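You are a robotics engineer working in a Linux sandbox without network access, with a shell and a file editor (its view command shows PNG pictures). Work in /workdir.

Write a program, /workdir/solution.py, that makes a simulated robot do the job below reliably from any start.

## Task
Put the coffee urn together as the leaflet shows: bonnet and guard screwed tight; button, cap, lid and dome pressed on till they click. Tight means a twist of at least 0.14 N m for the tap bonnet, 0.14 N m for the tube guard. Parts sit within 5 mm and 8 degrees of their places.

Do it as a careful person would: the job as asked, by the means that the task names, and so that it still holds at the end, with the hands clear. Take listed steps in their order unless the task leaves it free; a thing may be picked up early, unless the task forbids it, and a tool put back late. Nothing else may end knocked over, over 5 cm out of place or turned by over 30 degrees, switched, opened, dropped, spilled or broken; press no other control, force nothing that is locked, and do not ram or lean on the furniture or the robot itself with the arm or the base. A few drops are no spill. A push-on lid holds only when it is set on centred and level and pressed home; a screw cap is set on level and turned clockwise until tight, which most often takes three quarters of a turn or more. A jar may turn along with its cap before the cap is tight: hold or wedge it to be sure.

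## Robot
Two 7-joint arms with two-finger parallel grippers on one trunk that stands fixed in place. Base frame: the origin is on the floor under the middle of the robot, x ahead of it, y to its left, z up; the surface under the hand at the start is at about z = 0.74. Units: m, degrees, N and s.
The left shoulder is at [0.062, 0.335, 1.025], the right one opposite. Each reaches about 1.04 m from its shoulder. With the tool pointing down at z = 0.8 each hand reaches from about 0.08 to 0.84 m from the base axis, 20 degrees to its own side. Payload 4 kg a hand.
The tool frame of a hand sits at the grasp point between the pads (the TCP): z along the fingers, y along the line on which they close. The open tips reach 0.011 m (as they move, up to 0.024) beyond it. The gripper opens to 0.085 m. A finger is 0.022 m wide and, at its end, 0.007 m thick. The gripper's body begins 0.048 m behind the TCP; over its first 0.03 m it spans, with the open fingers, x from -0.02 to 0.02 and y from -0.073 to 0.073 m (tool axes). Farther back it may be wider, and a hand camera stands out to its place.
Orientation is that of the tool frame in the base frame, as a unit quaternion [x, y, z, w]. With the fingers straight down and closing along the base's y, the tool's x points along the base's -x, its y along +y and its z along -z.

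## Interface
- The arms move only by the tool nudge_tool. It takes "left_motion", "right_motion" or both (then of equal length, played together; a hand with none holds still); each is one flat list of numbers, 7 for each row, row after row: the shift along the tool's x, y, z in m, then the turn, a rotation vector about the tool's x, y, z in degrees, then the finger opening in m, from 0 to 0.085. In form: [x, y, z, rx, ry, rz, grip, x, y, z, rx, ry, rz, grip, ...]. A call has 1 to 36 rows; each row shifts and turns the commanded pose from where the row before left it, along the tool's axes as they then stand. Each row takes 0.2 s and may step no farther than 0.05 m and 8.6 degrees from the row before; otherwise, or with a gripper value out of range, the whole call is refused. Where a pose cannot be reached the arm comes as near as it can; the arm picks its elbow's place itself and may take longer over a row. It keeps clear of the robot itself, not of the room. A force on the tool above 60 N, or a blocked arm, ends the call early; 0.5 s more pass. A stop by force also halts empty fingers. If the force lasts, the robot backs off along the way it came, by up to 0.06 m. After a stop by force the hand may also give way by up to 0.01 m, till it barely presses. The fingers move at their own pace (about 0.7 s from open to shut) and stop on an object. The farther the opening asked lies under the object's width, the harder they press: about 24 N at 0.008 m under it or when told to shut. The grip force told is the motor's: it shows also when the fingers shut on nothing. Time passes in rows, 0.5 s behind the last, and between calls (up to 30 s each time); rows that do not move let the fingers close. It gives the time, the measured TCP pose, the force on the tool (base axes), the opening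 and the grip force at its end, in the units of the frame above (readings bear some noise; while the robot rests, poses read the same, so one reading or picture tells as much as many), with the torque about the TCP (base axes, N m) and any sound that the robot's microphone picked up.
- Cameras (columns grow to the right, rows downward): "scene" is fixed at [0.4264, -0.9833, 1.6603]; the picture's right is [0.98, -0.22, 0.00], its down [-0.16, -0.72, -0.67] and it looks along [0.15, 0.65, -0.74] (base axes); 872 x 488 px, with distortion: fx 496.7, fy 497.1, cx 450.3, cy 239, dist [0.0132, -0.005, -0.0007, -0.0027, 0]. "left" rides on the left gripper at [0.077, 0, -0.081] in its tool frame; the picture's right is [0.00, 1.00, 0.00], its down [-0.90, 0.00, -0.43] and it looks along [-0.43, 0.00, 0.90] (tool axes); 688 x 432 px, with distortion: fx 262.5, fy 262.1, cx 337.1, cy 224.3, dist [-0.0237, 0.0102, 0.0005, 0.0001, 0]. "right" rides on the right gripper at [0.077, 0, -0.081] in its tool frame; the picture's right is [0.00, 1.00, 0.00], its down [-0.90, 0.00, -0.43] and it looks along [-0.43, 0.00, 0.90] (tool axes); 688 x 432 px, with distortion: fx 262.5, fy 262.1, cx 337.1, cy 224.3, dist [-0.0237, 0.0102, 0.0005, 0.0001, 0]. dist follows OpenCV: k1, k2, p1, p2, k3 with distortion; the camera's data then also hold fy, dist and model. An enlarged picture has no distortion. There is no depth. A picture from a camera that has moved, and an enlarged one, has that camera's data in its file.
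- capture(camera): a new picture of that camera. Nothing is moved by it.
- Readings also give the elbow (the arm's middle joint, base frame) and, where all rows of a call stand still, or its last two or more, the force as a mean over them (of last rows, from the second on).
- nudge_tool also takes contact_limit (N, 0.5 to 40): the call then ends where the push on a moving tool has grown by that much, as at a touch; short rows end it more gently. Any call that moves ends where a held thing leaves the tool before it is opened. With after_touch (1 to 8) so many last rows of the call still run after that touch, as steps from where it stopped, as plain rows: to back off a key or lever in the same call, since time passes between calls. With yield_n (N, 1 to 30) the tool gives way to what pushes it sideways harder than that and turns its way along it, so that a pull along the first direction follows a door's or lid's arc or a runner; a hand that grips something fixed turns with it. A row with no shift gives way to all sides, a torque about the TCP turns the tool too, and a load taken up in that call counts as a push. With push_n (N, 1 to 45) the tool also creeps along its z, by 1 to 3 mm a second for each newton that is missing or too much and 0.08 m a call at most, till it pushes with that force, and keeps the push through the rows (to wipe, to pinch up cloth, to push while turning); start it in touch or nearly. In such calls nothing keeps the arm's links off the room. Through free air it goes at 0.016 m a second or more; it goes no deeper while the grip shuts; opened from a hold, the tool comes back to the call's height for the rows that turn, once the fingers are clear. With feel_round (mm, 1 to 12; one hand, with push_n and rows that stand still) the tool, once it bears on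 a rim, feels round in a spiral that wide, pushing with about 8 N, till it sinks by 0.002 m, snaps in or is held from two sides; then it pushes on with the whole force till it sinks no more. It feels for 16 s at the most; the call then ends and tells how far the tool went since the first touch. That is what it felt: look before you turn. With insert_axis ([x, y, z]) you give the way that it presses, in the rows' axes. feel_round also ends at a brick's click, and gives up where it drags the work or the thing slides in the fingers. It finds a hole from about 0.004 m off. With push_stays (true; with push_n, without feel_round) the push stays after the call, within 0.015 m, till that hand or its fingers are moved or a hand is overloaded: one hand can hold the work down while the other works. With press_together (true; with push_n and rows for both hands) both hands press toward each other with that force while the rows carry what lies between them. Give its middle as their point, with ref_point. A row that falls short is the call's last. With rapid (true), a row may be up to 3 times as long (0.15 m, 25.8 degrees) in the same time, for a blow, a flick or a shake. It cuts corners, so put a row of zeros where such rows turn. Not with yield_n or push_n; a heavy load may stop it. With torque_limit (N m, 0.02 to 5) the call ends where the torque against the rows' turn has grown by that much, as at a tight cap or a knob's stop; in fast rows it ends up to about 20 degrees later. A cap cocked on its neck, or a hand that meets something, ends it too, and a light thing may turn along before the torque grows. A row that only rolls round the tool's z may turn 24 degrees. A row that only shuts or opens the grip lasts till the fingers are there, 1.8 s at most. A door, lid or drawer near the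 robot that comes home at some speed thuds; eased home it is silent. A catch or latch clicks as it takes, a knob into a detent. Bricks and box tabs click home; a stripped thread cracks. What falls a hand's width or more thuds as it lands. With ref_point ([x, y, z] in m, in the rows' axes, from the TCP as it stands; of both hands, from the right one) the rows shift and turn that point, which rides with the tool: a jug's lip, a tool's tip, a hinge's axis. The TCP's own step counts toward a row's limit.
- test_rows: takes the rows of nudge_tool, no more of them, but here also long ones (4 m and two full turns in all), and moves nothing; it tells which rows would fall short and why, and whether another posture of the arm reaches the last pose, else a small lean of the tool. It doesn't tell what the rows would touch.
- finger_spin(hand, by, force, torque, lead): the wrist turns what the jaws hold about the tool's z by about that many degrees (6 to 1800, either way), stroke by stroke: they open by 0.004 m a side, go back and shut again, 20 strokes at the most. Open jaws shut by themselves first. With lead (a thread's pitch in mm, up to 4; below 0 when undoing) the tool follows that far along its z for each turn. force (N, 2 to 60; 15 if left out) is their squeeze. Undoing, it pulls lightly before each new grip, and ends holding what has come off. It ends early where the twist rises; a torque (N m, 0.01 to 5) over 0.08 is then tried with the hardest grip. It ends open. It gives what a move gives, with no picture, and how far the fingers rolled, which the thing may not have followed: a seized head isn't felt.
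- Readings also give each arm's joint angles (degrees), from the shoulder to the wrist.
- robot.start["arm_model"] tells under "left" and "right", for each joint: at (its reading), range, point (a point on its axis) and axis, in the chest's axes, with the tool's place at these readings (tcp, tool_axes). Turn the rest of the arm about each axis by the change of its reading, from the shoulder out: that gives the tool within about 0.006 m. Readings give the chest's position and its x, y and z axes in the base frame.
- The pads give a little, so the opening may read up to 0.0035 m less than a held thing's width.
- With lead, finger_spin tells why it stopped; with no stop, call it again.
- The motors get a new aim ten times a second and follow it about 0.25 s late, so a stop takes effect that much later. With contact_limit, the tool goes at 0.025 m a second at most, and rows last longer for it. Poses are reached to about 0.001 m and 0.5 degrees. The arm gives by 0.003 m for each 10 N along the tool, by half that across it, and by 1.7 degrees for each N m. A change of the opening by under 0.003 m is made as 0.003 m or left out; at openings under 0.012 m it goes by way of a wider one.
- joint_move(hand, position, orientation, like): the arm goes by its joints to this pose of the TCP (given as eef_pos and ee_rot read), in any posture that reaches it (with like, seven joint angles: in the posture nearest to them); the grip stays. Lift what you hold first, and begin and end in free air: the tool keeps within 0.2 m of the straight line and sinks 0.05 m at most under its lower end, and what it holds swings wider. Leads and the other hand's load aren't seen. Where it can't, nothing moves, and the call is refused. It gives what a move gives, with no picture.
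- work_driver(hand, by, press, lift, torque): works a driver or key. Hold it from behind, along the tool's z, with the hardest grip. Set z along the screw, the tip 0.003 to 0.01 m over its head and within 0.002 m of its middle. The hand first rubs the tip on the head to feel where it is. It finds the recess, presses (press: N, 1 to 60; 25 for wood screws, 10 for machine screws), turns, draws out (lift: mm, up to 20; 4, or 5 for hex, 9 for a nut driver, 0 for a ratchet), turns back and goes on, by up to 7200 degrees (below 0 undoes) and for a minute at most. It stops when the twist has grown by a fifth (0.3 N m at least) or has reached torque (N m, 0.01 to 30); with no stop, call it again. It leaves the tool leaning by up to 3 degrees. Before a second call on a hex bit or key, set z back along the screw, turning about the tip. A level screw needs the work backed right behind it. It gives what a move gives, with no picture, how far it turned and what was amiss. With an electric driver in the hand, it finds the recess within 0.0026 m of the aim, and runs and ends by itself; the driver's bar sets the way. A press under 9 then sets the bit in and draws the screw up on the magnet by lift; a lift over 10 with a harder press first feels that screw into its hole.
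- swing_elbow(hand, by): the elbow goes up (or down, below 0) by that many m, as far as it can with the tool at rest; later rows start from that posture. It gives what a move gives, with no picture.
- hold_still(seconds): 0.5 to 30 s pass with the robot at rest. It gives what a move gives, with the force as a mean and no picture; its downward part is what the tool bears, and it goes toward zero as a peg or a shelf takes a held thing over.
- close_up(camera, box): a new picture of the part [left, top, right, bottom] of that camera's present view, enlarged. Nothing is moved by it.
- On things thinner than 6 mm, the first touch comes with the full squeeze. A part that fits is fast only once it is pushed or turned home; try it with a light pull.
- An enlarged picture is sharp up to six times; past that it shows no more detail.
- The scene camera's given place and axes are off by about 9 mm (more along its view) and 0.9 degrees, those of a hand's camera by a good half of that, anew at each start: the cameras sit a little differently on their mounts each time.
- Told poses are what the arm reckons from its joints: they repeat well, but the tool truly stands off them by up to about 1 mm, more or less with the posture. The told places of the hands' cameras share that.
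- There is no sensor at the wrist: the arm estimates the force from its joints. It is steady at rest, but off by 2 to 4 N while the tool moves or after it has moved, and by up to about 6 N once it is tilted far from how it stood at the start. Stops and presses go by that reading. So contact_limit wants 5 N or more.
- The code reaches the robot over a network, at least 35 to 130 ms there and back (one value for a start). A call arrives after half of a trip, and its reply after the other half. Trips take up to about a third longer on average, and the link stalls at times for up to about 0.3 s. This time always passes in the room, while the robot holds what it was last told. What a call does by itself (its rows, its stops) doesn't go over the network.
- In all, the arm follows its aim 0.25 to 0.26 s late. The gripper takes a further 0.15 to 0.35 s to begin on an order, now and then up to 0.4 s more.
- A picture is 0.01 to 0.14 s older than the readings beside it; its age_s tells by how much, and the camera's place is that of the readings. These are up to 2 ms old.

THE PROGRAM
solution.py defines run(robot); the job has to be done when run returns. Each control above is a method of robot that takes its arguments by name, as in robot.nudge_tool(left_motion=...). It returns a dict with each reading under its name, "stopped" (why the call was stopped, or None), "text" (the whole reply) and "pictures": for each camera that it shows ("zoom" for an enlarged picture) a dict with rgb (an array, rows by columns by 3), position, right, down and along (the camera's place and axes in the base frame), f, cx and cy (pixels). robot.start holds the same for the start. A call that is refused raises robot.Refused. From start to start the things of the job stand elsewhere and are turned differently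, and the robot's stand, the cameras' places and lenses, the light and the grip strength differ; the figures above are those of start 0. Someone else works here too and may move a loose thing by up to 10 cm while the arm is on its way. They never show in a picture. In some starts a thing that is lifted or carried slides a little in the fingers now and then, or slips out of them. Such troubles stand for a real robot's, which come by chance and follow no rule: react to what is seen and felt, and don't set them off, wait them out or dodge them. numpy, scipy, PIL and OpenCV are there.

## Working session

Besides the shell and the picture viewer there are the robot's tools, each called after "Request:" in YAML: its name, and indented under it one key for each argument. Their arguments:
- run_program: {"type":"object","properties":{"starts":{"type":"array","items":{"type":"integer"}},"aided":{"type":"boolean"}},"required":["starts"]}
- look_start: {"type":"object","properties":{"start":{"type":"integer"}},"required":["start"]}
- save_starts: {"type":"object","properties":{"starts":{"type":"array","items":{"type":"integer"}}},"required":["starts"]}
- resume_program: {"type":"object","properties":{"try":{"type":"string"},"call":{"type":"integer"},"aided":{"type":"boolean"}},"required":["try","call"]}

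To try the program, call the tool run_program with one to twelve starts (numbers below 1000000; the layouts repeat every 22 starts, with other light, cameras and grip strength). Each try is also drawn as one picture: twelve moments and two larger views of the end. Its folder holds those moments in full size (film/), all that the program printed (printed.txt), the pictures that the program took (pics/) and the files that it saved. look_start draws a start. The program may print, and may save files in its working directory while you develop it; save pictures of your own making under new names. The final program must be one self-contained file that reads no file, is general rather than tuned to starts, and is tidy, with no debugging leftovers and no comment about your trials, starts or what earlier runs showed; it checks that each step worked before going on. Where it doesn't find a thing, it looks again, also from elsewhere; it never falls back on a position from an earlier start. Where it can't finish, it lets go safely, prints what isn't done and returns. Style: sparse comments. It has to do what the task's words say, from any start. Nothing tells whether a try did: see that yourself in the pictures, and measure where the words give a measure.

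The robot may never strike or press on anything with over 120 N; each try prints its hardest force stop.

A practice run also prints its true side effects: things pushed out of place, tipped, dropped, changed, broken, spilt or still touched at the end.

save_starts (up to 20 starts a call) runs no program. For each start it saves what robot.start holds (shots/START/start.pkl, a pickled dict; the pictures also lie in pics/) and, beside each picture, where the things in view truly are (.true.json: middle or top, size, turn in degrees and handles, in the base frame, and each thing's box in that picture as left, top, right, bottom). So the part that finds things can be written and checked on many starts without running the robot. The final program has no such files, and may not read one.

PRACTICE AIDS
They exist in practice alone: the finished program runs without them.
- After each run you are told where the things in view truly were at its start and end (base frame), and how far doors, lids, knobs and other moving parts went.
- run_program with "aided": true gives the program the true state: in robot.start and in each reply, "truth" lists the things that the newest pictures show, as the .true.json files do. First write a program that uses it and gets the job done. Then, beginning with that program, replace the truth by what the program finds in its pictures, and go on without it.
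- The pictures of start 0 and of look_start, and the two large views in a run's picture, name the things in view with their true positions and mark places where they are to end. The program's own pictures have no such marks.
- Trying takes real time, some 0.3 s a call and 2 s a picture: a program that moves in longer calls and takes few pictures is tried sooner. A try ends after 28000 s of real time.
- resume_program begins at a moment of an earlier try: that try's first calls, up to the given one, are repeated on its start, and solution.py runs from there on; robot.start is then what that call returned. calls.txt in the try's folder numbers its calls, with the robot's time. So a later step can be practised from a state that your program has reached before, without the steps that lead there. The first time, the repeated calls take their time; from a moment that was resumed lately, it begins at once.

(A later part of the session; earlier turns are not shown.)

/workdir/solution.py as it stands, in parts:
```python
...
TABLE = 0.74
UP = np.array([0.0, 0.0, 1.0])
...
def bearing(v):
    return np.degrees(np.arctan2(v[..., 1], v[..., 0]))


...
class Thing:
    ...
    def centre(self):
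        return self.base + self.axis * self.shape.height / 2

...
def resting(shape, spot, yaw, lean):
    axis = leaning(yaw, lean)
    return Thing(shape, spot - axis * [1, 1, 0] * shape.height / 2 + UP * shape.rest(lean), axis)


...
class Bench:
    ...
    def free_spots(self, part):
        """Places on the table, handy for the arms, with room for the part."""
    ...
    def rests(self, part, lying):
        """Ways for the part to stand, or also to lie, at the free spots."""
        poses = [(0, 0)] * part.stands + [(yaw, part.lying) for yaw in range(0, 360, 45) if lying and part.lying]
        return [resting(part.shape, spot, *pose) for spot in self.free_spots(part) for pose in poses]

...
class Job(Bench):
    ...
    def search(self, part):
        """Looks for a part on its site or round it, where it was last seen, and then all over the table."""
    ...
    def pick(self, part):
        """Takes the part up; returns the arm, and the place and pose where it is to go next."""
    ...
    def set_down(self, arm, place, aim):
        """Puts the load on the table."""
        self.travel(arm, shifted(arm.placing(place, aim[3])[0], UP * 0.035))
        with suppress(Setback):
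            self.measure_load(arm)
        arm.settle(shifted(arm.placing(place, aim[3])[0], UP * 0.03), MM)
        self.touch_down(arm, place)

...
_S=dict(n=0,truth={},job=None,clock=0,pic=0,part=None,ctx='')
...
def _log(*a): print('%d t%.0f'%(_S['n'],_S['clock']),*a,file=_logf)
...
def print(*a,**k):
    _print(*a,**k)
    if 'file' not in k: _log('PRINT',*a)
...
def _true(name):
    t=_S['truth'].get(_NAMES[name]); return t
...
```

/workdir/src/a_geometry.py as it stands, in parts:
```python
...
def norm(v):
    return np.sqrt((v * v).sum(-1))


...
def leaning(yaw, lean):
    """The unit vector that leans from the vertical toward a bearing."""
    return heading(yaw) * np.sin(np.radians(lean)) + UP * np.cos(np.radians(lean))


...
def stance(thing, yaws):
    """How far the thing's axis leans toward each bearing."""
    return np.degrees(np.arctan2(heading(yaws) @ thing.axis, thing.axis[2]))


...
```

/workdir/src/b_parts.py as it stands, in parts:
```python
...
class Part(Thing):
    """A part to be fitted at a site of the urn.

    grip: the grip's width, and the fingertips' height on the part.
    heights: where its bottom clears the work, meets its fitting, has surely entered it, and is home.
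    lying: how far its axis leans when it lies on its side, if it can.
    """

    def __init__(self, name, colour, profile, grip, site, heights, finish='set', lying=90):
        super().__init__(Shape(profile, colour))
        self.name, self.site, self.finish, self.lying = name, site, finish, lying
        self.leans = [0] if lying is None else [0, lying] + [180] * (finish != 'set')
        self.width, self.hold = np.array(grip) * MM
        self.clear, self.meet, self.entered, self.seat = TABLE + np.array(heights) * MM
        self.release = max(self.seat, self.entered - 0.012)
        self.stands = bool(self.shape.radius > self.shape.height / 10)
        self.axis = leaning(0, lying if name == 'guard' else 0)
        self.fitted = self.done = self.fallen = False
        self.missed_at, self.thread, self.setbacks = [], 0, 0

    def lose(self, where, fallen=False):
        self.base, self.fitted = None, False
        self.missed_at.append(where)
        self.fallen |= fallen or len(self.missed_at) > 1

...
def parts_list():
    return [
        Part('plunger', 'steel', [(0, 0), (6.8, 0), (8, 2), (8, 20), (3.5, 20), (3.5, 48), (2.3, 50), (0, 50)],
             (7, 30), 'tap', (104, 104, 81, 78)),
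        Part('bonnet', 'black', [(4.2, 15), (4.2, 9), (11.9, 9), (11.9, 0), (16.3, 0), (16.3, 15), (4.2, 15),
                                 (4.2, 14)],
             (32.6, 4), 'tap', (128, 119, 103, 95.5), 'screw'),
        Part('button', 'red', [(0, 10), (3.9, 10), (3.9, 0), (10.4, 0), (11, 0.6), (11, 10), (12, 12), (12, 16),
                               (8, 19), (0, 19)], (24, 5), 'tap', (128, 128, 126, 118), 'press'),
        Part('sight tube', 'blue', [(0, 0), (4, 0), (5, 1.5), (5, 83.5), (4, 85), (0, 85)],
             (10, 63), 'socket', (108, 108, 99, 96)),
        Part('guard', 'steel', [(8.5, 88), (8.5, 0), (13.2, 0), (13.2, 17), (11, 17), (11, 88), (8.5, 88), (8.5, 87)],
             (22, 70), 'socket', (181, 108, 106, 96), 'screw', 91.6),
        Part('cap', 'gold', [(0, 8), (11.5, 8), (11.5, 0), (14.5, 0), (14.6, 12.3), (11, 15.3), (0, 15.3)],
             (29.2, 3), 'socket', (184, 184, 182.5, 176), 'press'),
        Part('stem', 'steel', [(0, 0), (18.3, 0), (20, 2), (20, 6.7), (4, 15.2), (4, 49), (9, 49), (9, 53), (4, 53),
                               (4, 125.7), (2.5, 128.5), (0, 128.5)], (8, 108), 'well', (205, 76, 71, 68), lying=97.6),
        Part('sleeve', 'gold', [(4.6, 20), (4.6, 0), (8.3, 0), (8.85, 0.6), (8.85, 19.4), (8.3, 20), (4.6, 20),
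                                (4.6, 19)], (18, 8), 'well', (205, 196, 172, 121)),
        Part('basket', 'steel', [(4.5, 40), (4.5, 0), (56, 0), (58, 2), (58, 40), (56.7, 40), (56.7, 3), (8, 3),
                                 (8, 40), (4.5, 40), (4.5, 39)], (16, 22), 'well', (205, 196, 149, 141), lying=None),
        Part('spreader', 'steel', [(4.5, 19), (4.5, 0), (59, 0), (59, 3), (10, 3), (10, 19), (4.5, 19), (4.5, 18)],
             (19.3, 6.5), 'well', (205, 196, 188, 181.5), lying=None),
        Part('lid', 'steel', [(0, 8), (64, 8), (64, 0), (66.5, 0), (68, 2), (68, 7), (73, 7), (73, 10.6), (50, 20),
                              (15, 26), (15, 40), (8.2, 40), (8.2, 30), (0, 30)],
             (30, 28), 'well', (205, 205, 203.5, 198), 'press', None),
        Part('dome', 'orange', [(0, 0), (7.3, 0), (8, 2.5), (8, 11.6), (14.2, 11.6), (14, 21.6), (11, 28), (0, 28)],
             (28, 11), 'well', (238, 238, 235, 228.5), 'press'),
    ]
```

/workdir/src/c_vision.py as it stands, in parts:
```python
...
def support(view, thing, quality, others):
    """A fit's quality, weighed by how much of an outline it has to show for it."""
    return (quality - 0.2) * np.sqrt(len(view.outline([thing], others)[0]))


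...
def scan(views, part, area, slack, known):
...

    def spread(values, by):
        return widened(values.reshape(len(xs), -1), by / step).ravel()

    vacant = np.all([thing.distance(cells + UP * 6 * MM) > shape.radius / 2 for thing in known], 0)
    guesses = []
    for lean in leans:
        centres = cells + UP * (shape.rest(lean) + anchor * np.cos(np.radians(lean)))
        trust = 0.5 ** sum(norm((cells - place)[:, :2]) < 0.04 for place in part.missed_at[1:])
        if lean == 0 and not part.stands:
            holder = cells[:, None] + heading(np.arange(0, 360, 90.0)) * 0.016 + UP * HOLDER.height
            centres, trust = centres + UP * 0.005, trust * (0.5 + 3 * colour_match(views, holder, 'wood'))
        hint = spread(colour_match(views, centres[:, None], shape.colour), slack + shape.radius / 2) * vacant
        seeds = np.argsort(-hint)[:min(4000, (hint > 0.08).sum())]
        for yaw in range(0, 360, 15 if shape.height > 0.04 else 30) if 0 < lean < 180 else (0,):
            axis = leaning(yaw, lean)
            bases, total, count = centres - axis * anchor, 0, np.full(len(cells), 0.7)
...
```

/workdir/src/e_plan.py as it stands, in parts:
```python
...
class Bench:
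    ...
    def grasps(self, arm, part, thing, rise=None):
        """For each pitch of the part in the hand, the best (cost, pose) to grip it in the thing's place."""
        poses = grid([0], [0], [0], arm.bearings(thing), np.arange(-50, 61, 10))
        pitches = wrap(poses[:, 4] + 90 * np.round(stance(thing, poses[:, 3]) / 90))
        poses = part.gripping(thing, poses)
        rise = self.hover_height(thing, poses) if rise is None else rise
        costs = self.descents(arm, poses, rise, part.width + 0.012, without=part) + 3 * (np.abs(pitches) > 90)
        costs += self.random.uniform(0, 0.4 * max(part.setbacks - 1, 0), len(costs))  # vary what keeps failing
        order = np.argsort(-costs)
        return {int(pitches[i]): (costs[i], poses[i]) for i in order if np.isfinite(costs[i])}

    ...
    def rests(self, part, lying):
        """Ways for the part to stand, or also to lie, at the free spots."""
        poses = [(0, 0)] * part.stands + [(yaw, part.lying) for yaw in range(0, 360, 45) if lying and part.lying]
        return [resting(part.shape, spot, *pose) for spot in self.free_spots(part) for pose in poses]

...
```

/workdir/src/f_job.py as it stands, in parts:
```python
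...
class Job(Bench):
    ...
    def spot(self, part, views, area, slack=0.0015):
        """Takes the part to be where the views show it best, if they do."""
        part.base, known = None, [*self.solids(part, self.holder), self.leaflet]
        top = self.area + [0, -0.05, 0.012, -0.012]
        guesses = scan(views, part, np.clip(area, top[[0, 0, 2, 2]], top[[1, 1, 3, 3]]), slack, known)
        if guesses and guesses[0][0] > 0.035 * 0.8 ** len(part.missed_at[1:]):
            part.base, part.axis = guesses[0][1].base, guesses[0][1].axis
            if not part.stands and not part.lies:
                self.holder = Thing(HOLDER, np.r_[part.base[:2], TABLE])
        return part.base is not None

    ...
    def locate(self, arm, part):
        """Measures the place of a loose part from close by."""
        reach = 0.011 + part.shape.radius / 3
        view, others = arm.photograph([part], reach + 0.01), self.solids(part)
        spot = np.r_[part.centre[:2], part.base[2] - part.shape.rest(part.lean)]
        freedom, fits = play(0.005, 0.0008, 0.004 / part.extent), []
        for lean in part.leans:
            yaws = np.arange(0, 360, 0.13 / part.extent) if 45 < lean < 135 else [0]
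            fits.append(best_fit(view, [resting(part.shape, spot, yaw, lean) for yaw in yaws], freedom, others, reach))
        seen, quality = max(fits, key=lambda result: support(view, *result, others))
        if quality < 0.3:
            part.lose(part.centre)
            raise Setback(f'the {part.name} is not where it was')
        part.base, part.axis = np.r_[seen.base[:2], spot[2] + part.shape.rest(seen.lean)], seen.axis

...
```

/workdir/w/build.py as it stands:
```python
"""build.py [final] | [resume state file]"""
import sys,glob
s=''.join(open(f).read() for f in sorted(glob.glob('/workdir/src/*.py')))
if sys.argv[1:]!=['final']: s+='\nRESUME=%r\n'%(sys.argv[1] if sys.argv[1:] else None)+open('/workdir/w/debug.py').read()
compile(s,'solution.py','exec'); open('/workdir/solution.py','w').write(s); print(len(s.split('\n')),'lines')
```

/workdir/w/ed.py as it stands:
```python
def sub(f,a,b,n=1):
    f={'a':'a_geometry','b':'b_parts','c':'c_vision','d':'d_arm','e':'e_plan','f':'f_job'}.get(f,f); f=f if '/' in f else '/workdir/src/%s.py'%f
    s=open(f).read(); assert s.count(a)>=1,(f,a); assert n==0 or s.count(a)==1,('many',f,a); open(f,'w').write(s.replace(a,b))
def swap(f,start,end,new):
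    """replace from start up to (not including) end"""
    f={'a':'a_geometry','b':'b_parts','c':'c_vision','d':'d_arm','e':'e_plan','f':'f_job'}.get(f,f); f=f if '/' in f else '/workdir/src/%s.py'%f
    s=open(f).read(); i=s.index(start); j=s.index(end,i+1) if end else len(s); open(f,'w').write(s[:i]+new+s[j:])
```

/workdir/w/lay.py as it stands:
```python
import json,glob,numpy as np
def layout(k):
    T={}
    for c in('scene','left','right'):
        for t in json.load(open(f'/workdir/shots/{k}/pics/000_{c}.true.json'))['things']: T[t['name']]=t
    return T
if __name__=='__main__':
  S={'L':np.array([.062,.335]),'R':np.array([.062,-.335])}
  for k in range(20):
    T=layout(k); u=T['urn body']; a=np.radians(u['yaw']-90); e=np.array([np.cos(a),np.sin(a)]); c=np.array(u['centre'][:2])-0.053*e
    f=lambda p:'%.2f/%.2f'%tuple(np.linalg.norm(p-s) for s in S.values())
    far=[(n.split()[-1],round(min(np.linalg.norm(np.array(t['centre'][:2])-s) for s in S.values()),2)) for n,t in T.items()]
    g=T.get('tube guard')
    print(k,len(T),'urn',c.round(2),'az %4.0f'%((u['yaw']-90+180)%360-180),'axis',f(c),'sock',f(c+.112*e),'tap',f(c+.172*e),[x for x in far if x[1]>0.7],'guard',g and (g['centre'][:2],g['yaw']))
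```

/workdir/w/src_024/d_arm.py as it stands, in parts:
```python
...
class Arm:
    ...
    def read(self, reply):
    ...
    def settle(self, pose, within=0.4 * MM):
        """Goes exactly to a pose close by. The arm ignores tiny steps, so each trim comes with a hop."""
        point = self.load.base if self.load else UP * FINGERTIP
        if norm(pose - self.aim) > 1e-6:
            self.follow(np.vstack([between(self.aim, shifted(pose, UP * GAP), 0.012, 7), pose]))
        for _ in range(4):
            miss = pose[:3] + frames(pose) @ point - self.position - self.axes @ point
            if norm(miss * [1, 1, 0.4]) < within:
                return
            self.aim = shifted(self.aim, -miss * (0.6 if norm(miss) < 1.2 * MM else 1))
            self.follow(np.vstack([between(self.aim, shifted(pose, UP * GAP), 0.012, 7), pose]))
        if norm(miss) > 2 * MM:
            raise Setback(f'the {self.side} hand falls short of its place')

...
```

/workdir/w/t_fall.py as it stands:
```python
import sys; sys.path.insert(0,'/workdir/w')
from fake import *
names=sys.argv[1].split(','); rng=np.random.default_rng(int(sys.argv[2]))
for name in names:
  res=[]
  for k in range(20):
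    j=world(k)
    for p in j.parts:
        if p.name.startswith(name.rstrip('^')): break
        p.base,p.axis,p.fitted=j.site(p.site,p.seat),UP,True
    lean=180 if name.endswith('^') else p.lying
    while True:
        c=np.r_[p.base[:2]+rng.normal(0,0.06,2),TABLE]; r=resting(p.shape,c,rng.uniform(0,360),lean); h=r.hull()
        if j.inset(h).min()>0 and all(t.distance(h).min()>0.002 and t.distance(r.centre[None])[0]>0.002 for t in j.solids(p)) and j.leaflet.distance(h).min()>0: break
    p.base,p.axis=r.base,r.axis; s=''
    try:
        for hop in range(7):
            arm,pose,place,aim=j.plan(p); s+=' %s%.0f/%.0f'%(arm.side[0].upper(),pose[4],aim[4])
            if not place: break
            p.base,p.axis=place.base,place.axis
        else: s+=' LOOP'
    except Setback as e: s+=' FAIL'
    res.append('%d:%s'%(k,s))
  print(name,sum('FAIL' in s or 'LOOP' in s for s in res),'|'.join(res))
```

```bash
cd /workdir && sel(){ awk -v a=$2 -v b=$3 '$1>=a && $1<=b' runs/034_start$1/log.txt | grep -v "fit fits\|> locate\|> plan\|> let_go\|> measure" | cut -c1-175; }; grep -n "PRINT" runs/034_start74/log.txt | sed -n 1,9p | cut -c1-90;  grep -n "PRINT" runs/034_start76/log.txt | sed -n 5,19p| cut -c1-90; grep -n "PRINT" runs/034_start77/log.txt | cut -c1-90
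```

```text
105:88 t143 PRINT FLIPPED bonnet 180.0 {'name': 'tap bonnet', 'centre': [0.515, -0.206, 0.
152:115 t183 PRINT flip: the button is not where it was
206:150 t237 PRINT FLIPPED button 180.0 {'name': 'tap button', 'centre': [0.514, -0.205, 0
265:187 t295 PRINT flip: the cap slipped out of the fingers
338:234 t364 PRINT FLIPPED cap 180.0 {'name': 'guard cap', 'centre': [0.517, -0.205, 0.772
398:272 t422 PRINT flip: the dome slipped out of the fingers
482:327 t507 PRINT flip: the right hand falls short of its place
539:362 t561 PRINT flip: no grip on the dome is free
540:362 t561 PRINT FLIPPED dome 0.0 {'name': 'lid dome', 'centre': [0.429, -0.42, 0.754], 
115:99 t161 PRINT FLIPPED bonnet 90.0 {'name': 'tap bonnet', 'centre': [0.492, 0.08, 0.757
163:127 t215 PRINT flip: the button is not where it was
219:165 t274 PRINT flip: the right hand falls short of its place
241:190 t310 PRINT flip: no hand can bring the button to the urn
244:190 t310 PRINT flip: no hand can bring the button to the urn
245:190 t310 PRINT FLIPPED button 90.0 {'name': 'tap button', 'centre': [0.46, -0.241, 1.0
252:192 t321 PRINT flip: the button slipped out of the fingers
269:200 t333 PRINT flip: the right hand finds no free way
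298:232 t383 PRINT flip: the cap slipped out of the fingers
310:244 t399 PRINT FLIPPED cap 180.0 {'name': 'guard cap', 'centre': [0.539, -0.403, 0.747
415:299 t488 PRINT flip: the dome is not where it was
446:317 t518 PRINT flip: the fingers met something above the dome
460:323 t527 PRINT flip: the fingers met something above the dome
461:323 t527 PRINT FLIPPED dome 90.0 {'name': 'lid dome', 'centre': [0.507, -0.32, 0.754],
584:442 t699 PRINT Trying again: the bonnet is not where it was.
109:85 t147 PRINT FLIPPED bonnet 180.0 {'name': 'tap bonnet', 'centre': [0.491, 0.036, 0.7
153:110 t191 PRINT flip: the button is not where it was
203:140 t240 PRINT FLIPPED button 180.0 {'name': 'tap button', 'centre': [0.501, 0.079, 0.
271:182 t305 PRINT FLIPPED cap 180.0 {'name': 'guard cap', 'centre': [0.491, 0.036, 0.762]
290:193 t323 PRINT flip: the dome slipped out of the fingers
405:276 t455 PRINT flip: the dome is not where it was
437:319 t514 PRINT flip failed the dome is not to be seen
514:420 t657 PRINT Stopping: the dome is not to be seen.
518:423 t664 PRINT Not done: plunger, bonnet, button, sight tube, guard, cap, stem, sleeve
```

```bash
cd /workdir && cat > w/sel.sh <<'E'
awk -v a=$2 -v b=$3 '$1>=a && $1<=b' /workdir/runs/$1/log.txt | grep -v "fit fits\|> locate\|> plan\|> let_go\|> measure" | sed -E 's/Tz[-0-9.]+ T7[-+0-9.]+ //; s/  +/ /g' | cut -c1-${4:-150}
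E
sh w/sel.sh 034_start74 255 330 | grep -v " q-\?[0-9]*,.*[0-9] $"; echo; sh w/sel.sh 034_start77 183 200
```

```text
255 t395 . r 11 c6 [ 515.3 -482.1 25.6] [ 89.9 -31.1] F [ 0.5 -0.3 3.2] w27.7 b16.7 stopped in row 6 (right hand): the force on the tool changed by as
256 t396 . r 1 [ 515.4 -482.5 26.5] [ 89.9 -31.1] F [0.7 0.1 3.1] w27.7 b17.6 
257 t397 TRUTH moved lid dome [ 516. -502. 17.] -176.0 91 -> [ 513. -502. 14.] 180.0 90
257 t397 . r 1 [ 515.4 -482.5 26.5] [ 89.9 -31.1] F [0.9 0.2 3.2] w38.5 b17.6 
258 t398 > pick dome
258 t398 < plan right [90. 60.] None [-29. -30.] cpu0.8
260 t403 . r swing b0.06934590810006734 [ 515.2 -504.6 70.9] [90. 14.3] F [-0.3 0.7 -0.1] w41.0 q-36,45,-12 right hand out of reach, approached as far
262 t406 . r swing b0.04010008656938989 [ 515.2 -526.7 64.7] [90.1 60. ] F [-1.1 0.5 -1.5] w41.0 q-52,73,-16 right hand out of reach, approached as fa
263 t406 < locate err [-0.3 -3. 0.2] tilt 90.0/90 cpu1.6
264 t409 . r 1 [ 513.2 -527.4 64.5] [89.5 60. ] F [-0.3 1.2 -1.9] w41.0 
265 t410 . r 2 [ 512.7 -527.7 65.6] [89.5 60. ] F [-0.6 1.2 -1.4] w41.0 
266 t412 . r 9 c6 [ 512.3 -527.7 24.4] [89.5 60. ] F [-0.1 0.8 -0.4] w41.0 
267 t414 . r 1 [ 512.2 -527.7 24.3] [89.5 60. ] F [-0.2 0.7 -0.5] w27.4 
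268 t415 . r 4 [ 512.5 -527.5 65.7] [89.6 59.9] F [-0.9 0. -2.8] w27.4 b55.6 
268 t415 > set_down right 
271 t421 . r 7 [ 525.3 -228.9 107.2] [-16.6 -10.8] F [ 0.5 -0.2 1. ] w17.6 b95.6 q35,48,47 stopped in row 7 (right hand): the held thing left the tool
272 t422 . r 1 [ 525.4 -229. 107.6] [-16.6 -10.8] F [ 0.2 -0.1 0.8] w37.4 
272 t422 PRINT flip: the dome slipped out of the fingers
272 t422 > search dome
273 t424 . r 4 [ 491.7 -177.8 175.4] [-36.7 7.3] F [ 0.6 -0.2 1.1] w37.4 
274 t426 . r swing b0.06710100133053397 [ 491.7 -177.6 175.2] [-36.7 7.2] F [-0.4 0.8 0.1] w37.4 q43,27,29 right hand out of reach, approached as far 
275 t427 . r 4 [ 458.3 -127.6 242.9] [-57. 25.] F [ 0.2 -0.2 1.4] w37.4 
276 t429 . r swing b0.03978216228758556 [ 458.1 -127.3 242.6] [-56.8 25.1] F [0.2 0.5 2.4] w37.4 q62,25,27 right hand out of reach, approached as far 
283 t436 < search err [0. 1.1 0. ] tilt 0.0/90 cpu1.1
283 t436 > pick dome
283 t436 < plan right [ 5.1 -30. ] [ 515. -491. 14.2] [90. 60.] cpu0.9
286 t443 . r swing b0.0363769606396389 [ 426.5 -302.3 76.6] [ 4.9 -30.3] F [ 1.2 -0.1 0. ] w40.7 q13,47,15 right hand out of reach, approached as far 
287 t443 < locate err [ 0.6 -1.2 0.2] tilt 90.0/90 cpu1.4
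287 t443 < plan right [-51.4 0. ] [ 515. -519. 14.2] [-90. 0.] cpu0.7
290 t448 < locate err [ 0.7 -1.1 0.2] tilt 90.0/90 cpu1.4
291 t451 . r 1 [ 417.8 -298.6 77. ] [-51.2 0.1] F [-0.5 -0.3 0.6] w40.7 
292 t453 . r 11 c6 [ 417.6 -298.7 26.4] [-51.3 0.1] F [-0.5 -0.1 0.7] w40.7 
293 t455 . r 1 [ 417.7 -298.7 26.3] [-51.3 0.1] F [-0.2 -0.1 0.7] w27.4 
294 t456 > set_down right 
296 t460 . r swing b0.04617239248380599 [ 514.8 -496.8 61.6] [-89.8 0.2] F [ 0.2 -0.8 0.5] w27.4 b49.5 q-8,41,17 right hand out of reach, approached a
297 t460 < measure_load err [-0.1 -2. -0.1] tilt 90.1/90 cpu1.6
298 t463 . r 2 [ 514.8 -497. 56.3] [-89.8 0.2] F [0. 1.1 1.8] w27.4 b43.7 
299 t464 . r 5 c6 [ 514.5 -497.3 33.3] [-89.8 0.2] F [ 0.1 -0.7 0.3] w27.4 b20.7 
300 t466 . r 11 c6 [ 514.8 -497.2 26. ] [-89.8 0.2] F [-0.1 0.3 1.5] w27.4 b13.4 stopped in row 7 (right hand): the force on the tool changed by as mu
301 t467 . r 1 [ 514.6 -497. 26.9] [-89.8 0.2] F [-0.4 1.1 0.3] w27.4 b14.3 
302 t468 . r 1 [ 514.6 -496.9 26.9] [-89.8 0.2] F [-0.4 1. 0.6] w38.2 b14.3 
303 t470 > pick dome
303 t470 < plan right [90. 60.] None [-29. -30.] cpu0.8
307 t478 . r swing b0.05020198605899438 [ 571.1 -522.9 98.8] [19.9 29.6] F [-0.5 -0.5 1.7] w41.0 q-44,38,-15 right hand out of reach, approached as fa
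309 t481 . r swing b0.04459920580903652 [ 542.4 -525.3 82. ] [55.2 44.9] F [-1.2 1.1 -0.6] w41.0 q-50,51,-7 right hand out of reach, approached as far
311 t483 < locate err [-0.2 -2.2 0.2] tilt 90.0/90 cpu1.5
312 t485 . r 1 [ 514.1 -528.5 64.9] [89.9 59.7] F [-1.6 1.4 -1.4] w40.7 
313 t486 . r 2 [ 514.9 -528.9 65.2] [89.9 59.7] F [ 0.3 -0.6 -2.3] w40.7 
314 t489 . r 9 c6 [ 514.2 -528.9 24.7] [89.9 59.7] F [-0.2 0.5 -0.5] w40.7 
315 t490 . r 1 [ 514.1 -529. 24.6] [89.9 59.7] F [-0.4 1.3 -1. ] w26.6 
316 t491 . r 4 [ 514.7 -528.7 65.9] [89.9 59.7] F [-0.8 0.4 -2.1] w26.6 b55.5 
316 t491 > set_down right 
319 t497 . r swing b0.05158247650407331 [ 521.2 -316.6 89.8] [10.6 -0.4] F [-0.4 -0.1 0.2] w26.3 b77.0 q13,36,17 right hand out of reach, approached a
321 t500 . r 2 [ 525. -210.1 75.9] [-28.9 -30.5] F [0.4 0. 7.7] w26.3 b67.2 
322 t500 < measure_load err [-1.9 1.6 0.1] tilt 177.2/176 cpu1.7
323 t503 . r 2 [ 526. -209.8 74.6] [-29.3 -27.9] F [ 0. 1.1 15.6] w26.6 b62.2 
324 t504 . r 2 [ 527.5 -210.9 74.5] [-29.4 -27.7] F [ 0.5 1.2 22.8] w26.6 b62.1 
325 t505 . r 2 [ 527. -210.8 74.2] [-29.3 -27.6] F [ 0.9 2.1 27.2] w26.6 b61.8 
326 t506 . r 2 [ 527.6 -211.4 73.6] [-29.4 -27.4] F [ 3.8 1.3 36.5] w27.4 b61.1 
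327 t507 . r 2 [ 526.3 -210.8 73. ] [-29.3 -27.3] F [ 4.2 4.7 36.9] w27.4 b60.5 
327 t507 PRINT flip: the right hand falls short of its place
327 t507 > search dome
330 t511 TRUTH moved tap bonnet [ 511. -204. 7.] 136.0 180 -> [ 495. -229. 7.] 134.0 180
330 t511 TRUTH moved tap button [ 511. -204. 15.] -152.0 180 -> [ 495. -229. 15.] -154.0 180
330 t511 TRUTH moved guard cap [ 517. -204. 32.] -44.0 180 -> [ 500. -230. 32.] -46.0 180
330 t511 . r 16 [ 427.3 -417.1 363.7] [ 0.2 -0.8] F [-0.3 0.2 1.2] w17.6 b347.0 q8,9,25 heard: thud | stopped in row 16 (right hand): the held thing l

183 t308 . l 6 [464. 182.3 232.1] [ -2.2 -14.8] F [-1.3 -0.8 -0.3] w40.4 q7,31,-16 
184 t309 . l 6 [428.5 329.2 380.6] [0.2 0.3] F [-1.3 0. -2. ] w40.4 q-10,7,-12 
185 t311 . r 8 [ 455.1 -328.4 96.1] [ 15.6 -30.3] F [-1.3 0.3 0.3] w39.2 q20,49,28 
186 t311 < locate err [1.9 1.1 0. ] tilt 0.0/0 cpu1.5
187 t314 . r 1 [ 457.8 -328.8 76.6] [ 15.5 -30. ] F [-0.9 0.8 0.2] w39.2 
188 t315 . r swing b0.03500361019749597 [ 457.9 -328.4 77.1] [ 15.5 -30. ] F [-0.2 0.6 1.5] w39.2 q12,49,14 right hand out of reach, approached as far
189 t316 . r 2 [ 458.4 -329.6 76.8] [ 15.5 -30. ] F [0.3 1.4 0.3] w39.2 
190 t318 . r 9 c6 [ 457.8 -329.8 37.4] [ 15.5 -30. ] F [-0.2 0.4 1.3] w39.2 
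191 t320 . r 1 [ 457.9 -329.8 37.6] [ 15.5 -30. ] F [-0.2 0.3 1.4] w28.0 
192 t322 . r 4 [ 458.7 -329.8 77.3] [ 15.6 -30.2] F [-0.8 0.1 -0.2] w16.4 b39.7 stopped in row 4 (right hand): the held thing left the tool; the comma
193 t323 . r 1 [ 458.7 -329.8 77.3] [ 15.6 -30.2] F [-0.8 0.1 -0.2] w38.4 heard: thud
193 t323 PRINT flip: the dome slipped out of the fingers
193 t323 > search dome
194 t324 . r 5 [ 443. -291.9 132.2] [-12.9 -11.7] F [-1. -1.3 -0.7] w38.4 q16,31,19 
195 t326 . r 5 [ 427.8 -255.8 188.6] [-41.5 6.6] F [ 0.6 -1.5 0.5] w38.4 q44,16,35 
196 t328 . r 5 [ 412.4 -217.3 243.2] [-69.3 25.1] F [ 0.7 -0.1 1.9] w38.4 q81,23,59 
197 t329 . r swing b0.039411764413479475 [ 412.4 -217.6 243.2] [-69.3 25.2] F [ 1.4 -0.7 1.4] w38.4 q64,17,35 right hand out of reach, approached as f
199 t331 . r 6 [ 407.1 -275.3 254.6] [-34.4 17.5] F [-0.4 1.1 1. ] w38.4 q53,1,33 
200 t333 . r 6 [ 401.6 -331.1 266.1] [0.7 9.9] F [-0.2 1.5 1. ] w38.4 q43,0,44 
```

```bash
cd /workdir && cat > /tmp/e1.py <<'E'
exec(open('/workdir/w/ed.py').read())
sub('b',"""[(0, 0), (7.3, 0), (8, 2.5), (8, 11.6), (14.2, 11.6), (14, 21.6), (11, 28), (0, 28)],
             (28, 11), 'well', (238, 238, 235, 228.5), 'press'),""","""[(0, 0), (7.3, 0), (8, 2.5), (8, 10), (14, 10), (14, 20), (11, 26), (0, 28)],
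             (28, 11), 'well', (238, 238, 235, 228.5), 'press', (0, 90, 53, 157, 180)),""")
sub('b',"    lying: how far its axis leans when it lies on its side, if it can.","    leans: how far its axis leans in each way that it can rest; the second is on its side.")
sub('b',"finish='set', lying=90):","finish='set', leans=(0, 90)):")
sub('b',"""        self.name, self.site, self.finish, self.lying = name, site, finish, lying
        self.leans = [0] if lying is None else [0, lying] + [180] * (finish != 'set')
""","""        self.name, self.site, self.finish, self.leans = name, site, finish, leans
""")
sub('b',"leaning(0, lying if name == 'guard' else 0)","leaning(0, leans[name == 'guard'])")
sub('b',"(128, 119, 103, 95.5), 'screw'),","(128, 119, 103, 95.5), 'screw', (0, 90, 98, 180)),")
sub('b',"(128, 128, 126, 118), 'press'),","(128, 128, 126, 118), 'press', (0, 85, 180)),")
sub('b',"'screw', 91.6),","'screw', (0, 91.6, 180)),")
sub('b',"(184, 184, 182.5, 176), 'press'),","(184, 184, 182.5, 176), 'press', (0, 90, 180)),")
sub('b',"""(4, 125.7), (2.5, 128.5), (0, 128.5)], (8, 108), 'well', (205, 76, 71, 68), lying=97.6),""","""(4, 125.7), (2.5, 128.5), (0, 128.5)],
             (8, 108), 'well', (205, 76, 71, 68), leans=(0, 97.6)),""")
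sub('b',"lying=None","leans=(0,)",0)
sub('b',"'press', None),","'press', (0,)),")
sub('e',"poses = [(0, 0)] * part.stands + [(yaw, part.lying) for yaw in range(0, 360, 45) if lying and part.lying]",
        "poses = [(0, 0)] * part.stands + list(product(range(0, 360, 45), part.leans[1:2])) * bool(lying)")
sub('e',"90 * np.round(stance(thing, poses[:, 3]) / 90))","np.round(stance(thing, poses[:, 3]), -1))")
sub('f',"if not part.stands and not part.lies:","if not part.stands and not part.lies:")
sub('f',"""        if quality < 0.3:
            part.lose(part.centre)""","""        if support(view, seen, quality, others) < 2:
            part.lose(part.centre)""")
sub('f',"yaws = np.arange(0, 360, 0.13 / part.extent) if 45 < lean < 135 else [0]","yaws = np.arange(0, 360, 0.13 / part.extent) if lean % 180 else [0]")
sub('d',"""                return
            self.aim = shifted""","""                return
            if norm(self.force) > 15:
                break
            self.aim = shifted""")
sub('c',"for place in part.missed_at[1:])","for place in part.missed_at[1:][-4:])")
E
python3 /tmp/e1.py; grep -n "lying" src/*.py w/debug.py; sed -i 's/p\.lying/p.leans[1]/g' w/fake.py w/t_fall.py; python3 w/t_fall.py bonnet,bonnet^,button,button^,dome,dome^ 1 > w/o1.txt & python3 w/t_fall.py cap,cap^,stem,guard,plunger 1 > w/o2.txt; wait; cut -c1-420 w/o1.txt w/o2.txt
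```

```text
src/e_plan.py:165:    def rests(self, part, lying):
src/e_plan.py:167:        poses = [(0, 0)] * part.stands + list(product(range(0, 360, 45), part.leans[1:2])) * bool(lying)
bonnet 0 0: R-20/-20 L50/-40 R10/10|1: R-10/-10 L60/-30 R0/0|2: R-40/50 R0/0|3: R-40/50 R0/0|4: R10/10 R60/-30 R0/0|5: R-30/60 R20/20|6: R0/0 L-30/60 R0/0|7: R-30/60 R0/0|8: R-10/-10 R-40/50 L0/0|9: R-40/50 R0/0|10: R0/0 R60/-30 R20/20|11: R0/0 L-40/50 R0/0|12: L0/0 R-30/60 R0/0|13: R-30/60 R0/0|14: R50/-40 R0/0|15: R10/10 L-30/60 R0/0|16: R-30/60 R0/0|17: R-40/50|18: R0/0 L-30/60 R0/0|19: R-30/60 R10/10
bonnet^ 0 0: R60/-30 L60/-30 R10/10|1: R-40/50 L-30/60 R0/0|2: R-30/60 R-30/60 R0/0|3: R-40/50 L-30/60 R0/0|4: R-40/50 R-30/60 R0/0|5: R-40/50 L-30/60 R20/20|6: R60/-30 L60/-30 R0/0|7: R-30/60 L-30/60 R0/0|8: R-40/50 L-30/60 L0/0|9: R-40/50 L-30/60 L0/0|10: R-30/60 R-30/60 R20/20|11: R-30/60 L-30/60 R0/0|12: R60/-30 L60/-30 R0/0|13: R-40/50 R-40/50 R0/0|14: R50/-40 R60/-30 R0/0|15: R60/-30 L-30/60 R0/0|16: R-30/60 R-
button 1 0: R-20/-20 R-40/40|1: R-40/40|2: R-40/40 R0/0|3: R-30/50 R0/0|4: R-40/40|5: R0/0 R-40/40|6: R10/10 R50/-30|7: L50/-30 R0/0|8: R10/10 R-40/40|9: R-10/-10 L-40/40|10: R-10/-10 R-40/40|11: R-30/50 R0/0|12: R-40/40|13: R40/-40 R0/0|14: L40/-40 R0/0|15: R40/-40 R0/0|16: R10/10 R60/-20|17: R0/0 R-30/50|18: R-40/40|19: FAIL
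button^ 0 0: R-40/60 L-30/50 R10/10|1: L60/-40 L-30/50 R0/0|2: R-40/60 R-30/50 R0/0|3: R60/-40 L-20/60 R0/0|4: R-40/60 L-20/60 L0/0|5: R60/-40 L-30/50|6: R60/-40 L-30/50 R0/0|7: R-40/60 L-30/50 R0/0|8: R60/-40 R-40/40|9: R-40/60 L0/0 L-40/40|10: R60/-40 R-40/40|11: R-40/60 L-30/50 R0/0|12: R-40/60 R-30/50 R0/0|13: R-40/60 L-30/50 R0/0|14: R-40/60 L-30/50 R0/0|15: R60/-40 R-40/40|16: R60/-40 R-40/40|17: R60/-40 R-30/5
dome 1 0: L50/-40 R0/0|1: R-30/60 R20/20|2: L-40/50 R10/10|3: R-40/50 R0/0|4: L10/10 R-30/60 R10/10|5: L-30/60 R0/0|6: R-30/60 R10/10|7: L0/0 R-30/60 R20/20|8: R-30/60 R10/10|9: L-30/60 R10/10|10: L-30/60 R0/0|11: R-30/60 R10/10|12: R-30/60 R20/20|13: L50/-40 R10/10|14: L-40/50 R0/0|15: R-30/60 R10/10|16: L0/0 L-30/60 R20/20|17: FAIL|18: R-30/60 R10/10|19: R-30/60 R0/0
dome^ 0 0: L60/-30 R-30/60 R0/0|1: R60/-30 L60/-30 R20/20|2: R-40/50 L-30/60 R10/10|3: L60/-30 R-30/60 R0/0|4: R50/-40 R-30/60 R10/10|5: L60/-30 R50/-40 R0/0|6: L-30/60 R-30/60 R10/10|7: R60/-30 L60/-30 R20/20|8: R60/-30 R-30/60 R10/10|9: R50/-40 R-30/60 R10/10|10: L60/-30 R-30/60 R0/0|11: R-30/60 L-30/60 R10/10|12: R-30/60 L-30/60 R20/20|13: L60/-30 R-30/60 R10/10|14: R60/-30 L60/-30 R0/0|15: L-30/60 R-30/60 R10/10|
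cap 0 0: R0/0 L60/-30 R10/10|1: R-10/-10 L60/-30 R0/0|2: R0/0 R60/-30 R0/0|3: R-40/50 R0/0|4: R-40/50 L0/0|5: R0/0 R-30/60 R10/10|6: R-40/50 R0/0|7: R10/10 L-30/60 R0/0|8: R-40/50 R0/0|9: R-30/60 R0/0|10: R-30/60 R10/10|11: R-30/60 R0/0|12: R-30/60 R0/0|13: R-30/60 R0/0|14: R-40/50 R0/0|15: L-40/50 R0/0|16: R50/-40 R0/0|17: R-40/50 R20/20|18: R0/0 L-30/60 R0/0|19: R0/0 R60/-30 R0/0
cap^ 0 0: R-30/60 L-30/60 R10/10|1: R60/-30 L60/-30 R0/0|2: R60/-30 R-30/60 R0/0|3: R-40/50 L-30/60 R0/0|4: R-30/60 R-30/60 L0/0|5: L60/-30 R50/-40 R10/10|6: R60/-30 L60/-30 R0/0|7: R-30/60 L-30/60 R0/0|8: L60/-30 R50/-40 R0/0|9: R50/-40 R-30/60 R0/0|10: R-30/60 R-30/60 R10/10|11: R60/-30 L60/-30 R0/0|12: R60/-30 L60/-30 R0/0|13: L50/-40 L60/-30 R0/0|14: R60/-30 R-40/50 R0/0|15: L60/-30 L60/-30 R0/0|16: R60/-30 R-30/
stem 1 0: R0/0 L-40/60 R0/0|1: R-40/60 R20/20|2: R-40/60 R10/10|3: R-40/60 R0/0|4: R-40/60 R10/10|5: L-40/60 L20/20|6: R-10/-10 L-40/60 R10/10|7: R-40/60 R20/20|8: R10/10 R-40/60 R20/20|9: L50/50 L-40/60 R10/10|10: R-40/60 R10/10|11: L50/-50 R10/10|12: R-40/60 R20/20|13: FAIL|14: R-40/60 R10/10|15: L60/-40 R20/20|16: R-40/60 R20/20|17: R60/-40 R20/20|18: R-10/-10 R-40/60 R20/20|19: R10/10 R-40/60 R0/0
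guard 0 0: R-30/60 R10/10|1: R10/10 L-30/60 R0/0|2: L-30/60 R0/0|3: R-40/50 R0/0|4: R-30/60 L0/0|5: R0/0 R-30/60 R10/10|6: R-30/60 R0/0|7: R0/0 L-30/60 R0/0|8: R0/0 R-30/60 R0/0|9: R-40/50 R0/0|10: R-40/50 R20/20|11: R-30/60 R0/0|12: R-30/60 R0/0|13: R-40/50 R10/10|14: R-30/60 R0/0|15: R-40/50 R0/0|16: R-30/60 L0/0|17: R0/0 R-30/60 R20/20|18: R-30/60 R0/0|19: R20/20 R-30/60 R10/10
plunger 3 0: L-30/60 R10/10|1: FAIL|2: R-30/60 R0/0|3: FAIL|4: R0/0 R-30/60 L0/0|5: R-30/60 R20/20|6: R0/0 L-30/60 R0/0|7: R-30/60 R0/0|8: L-30/60 L0/0|9: R20/20 R-30/60 R0/0|10: R-40/50 R20/20|11: R-30/60 R0/0|12: R-30/60 R0/0|13: R-30/60 R0/0|14: R0/0 L60/-30 R0/0|15: R-40/50 R0/0|16: R0/0 R-30/60 L0/0|17: R-40/50|18: R60/-30 R0/0|19: FAIL
```

```bash
cd /workdir && cat > w/exp_flip.py <<'E'

import random as _r
def _flip(j,p,lean):
    _S['part']=p; rests=j.rests
    s=j.free_spots(p)[0]; a=min(j.arms,key=lambda a:norm(s-a.shoulder))
    goal=resting(p.shape,s,bearing(s-a.shoulder)+_r.choice([90,-90])+_r.uniform(-30,30),lean)
    j.berth=lambda part,h: goal; j.rests=lambda part,lying: [r for r in rests(part,True) if r.lies]
    clear=p.clear; p.clear=p.release+0.03
    try:
        for _ in range(4):
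            if p.base is None: j.search(p)
            if p.lean>lean-40: break
            try:
                arm,place,aim=j.pick(p); j.set_down(arm,place or goal,aim)
            except Setback as e: _log('flip:',e)
    finally:
        del j.berth, j.rests; p.clear=clear
    print('FLIPPED',p.name,round(p.lean),_true(p.name)['tilt'])
    if p.base is not None and p.stands: p.base=np.r_[p.centre[:2],TABLE]; p.axis=UP
_in=Job.install
def _i(j,p):
    if p.name in('bonnet','button','cap','dome','stem','plunger') and _r.random()<0.7:
        try: _flip(j,p,_r.choice([p.leans[1],180 if 180 in p.leans else p.leans[1]]))
        except Setback as e: print('flip failed',e)
    _in(j,p)
Job.install=_i
E
python3 w/build.py; cat w/exp_flip.py >> solution.py; python3 -c "compile(open('solution.py').read(),'s','exec')"
```

```text
1824 lines
```

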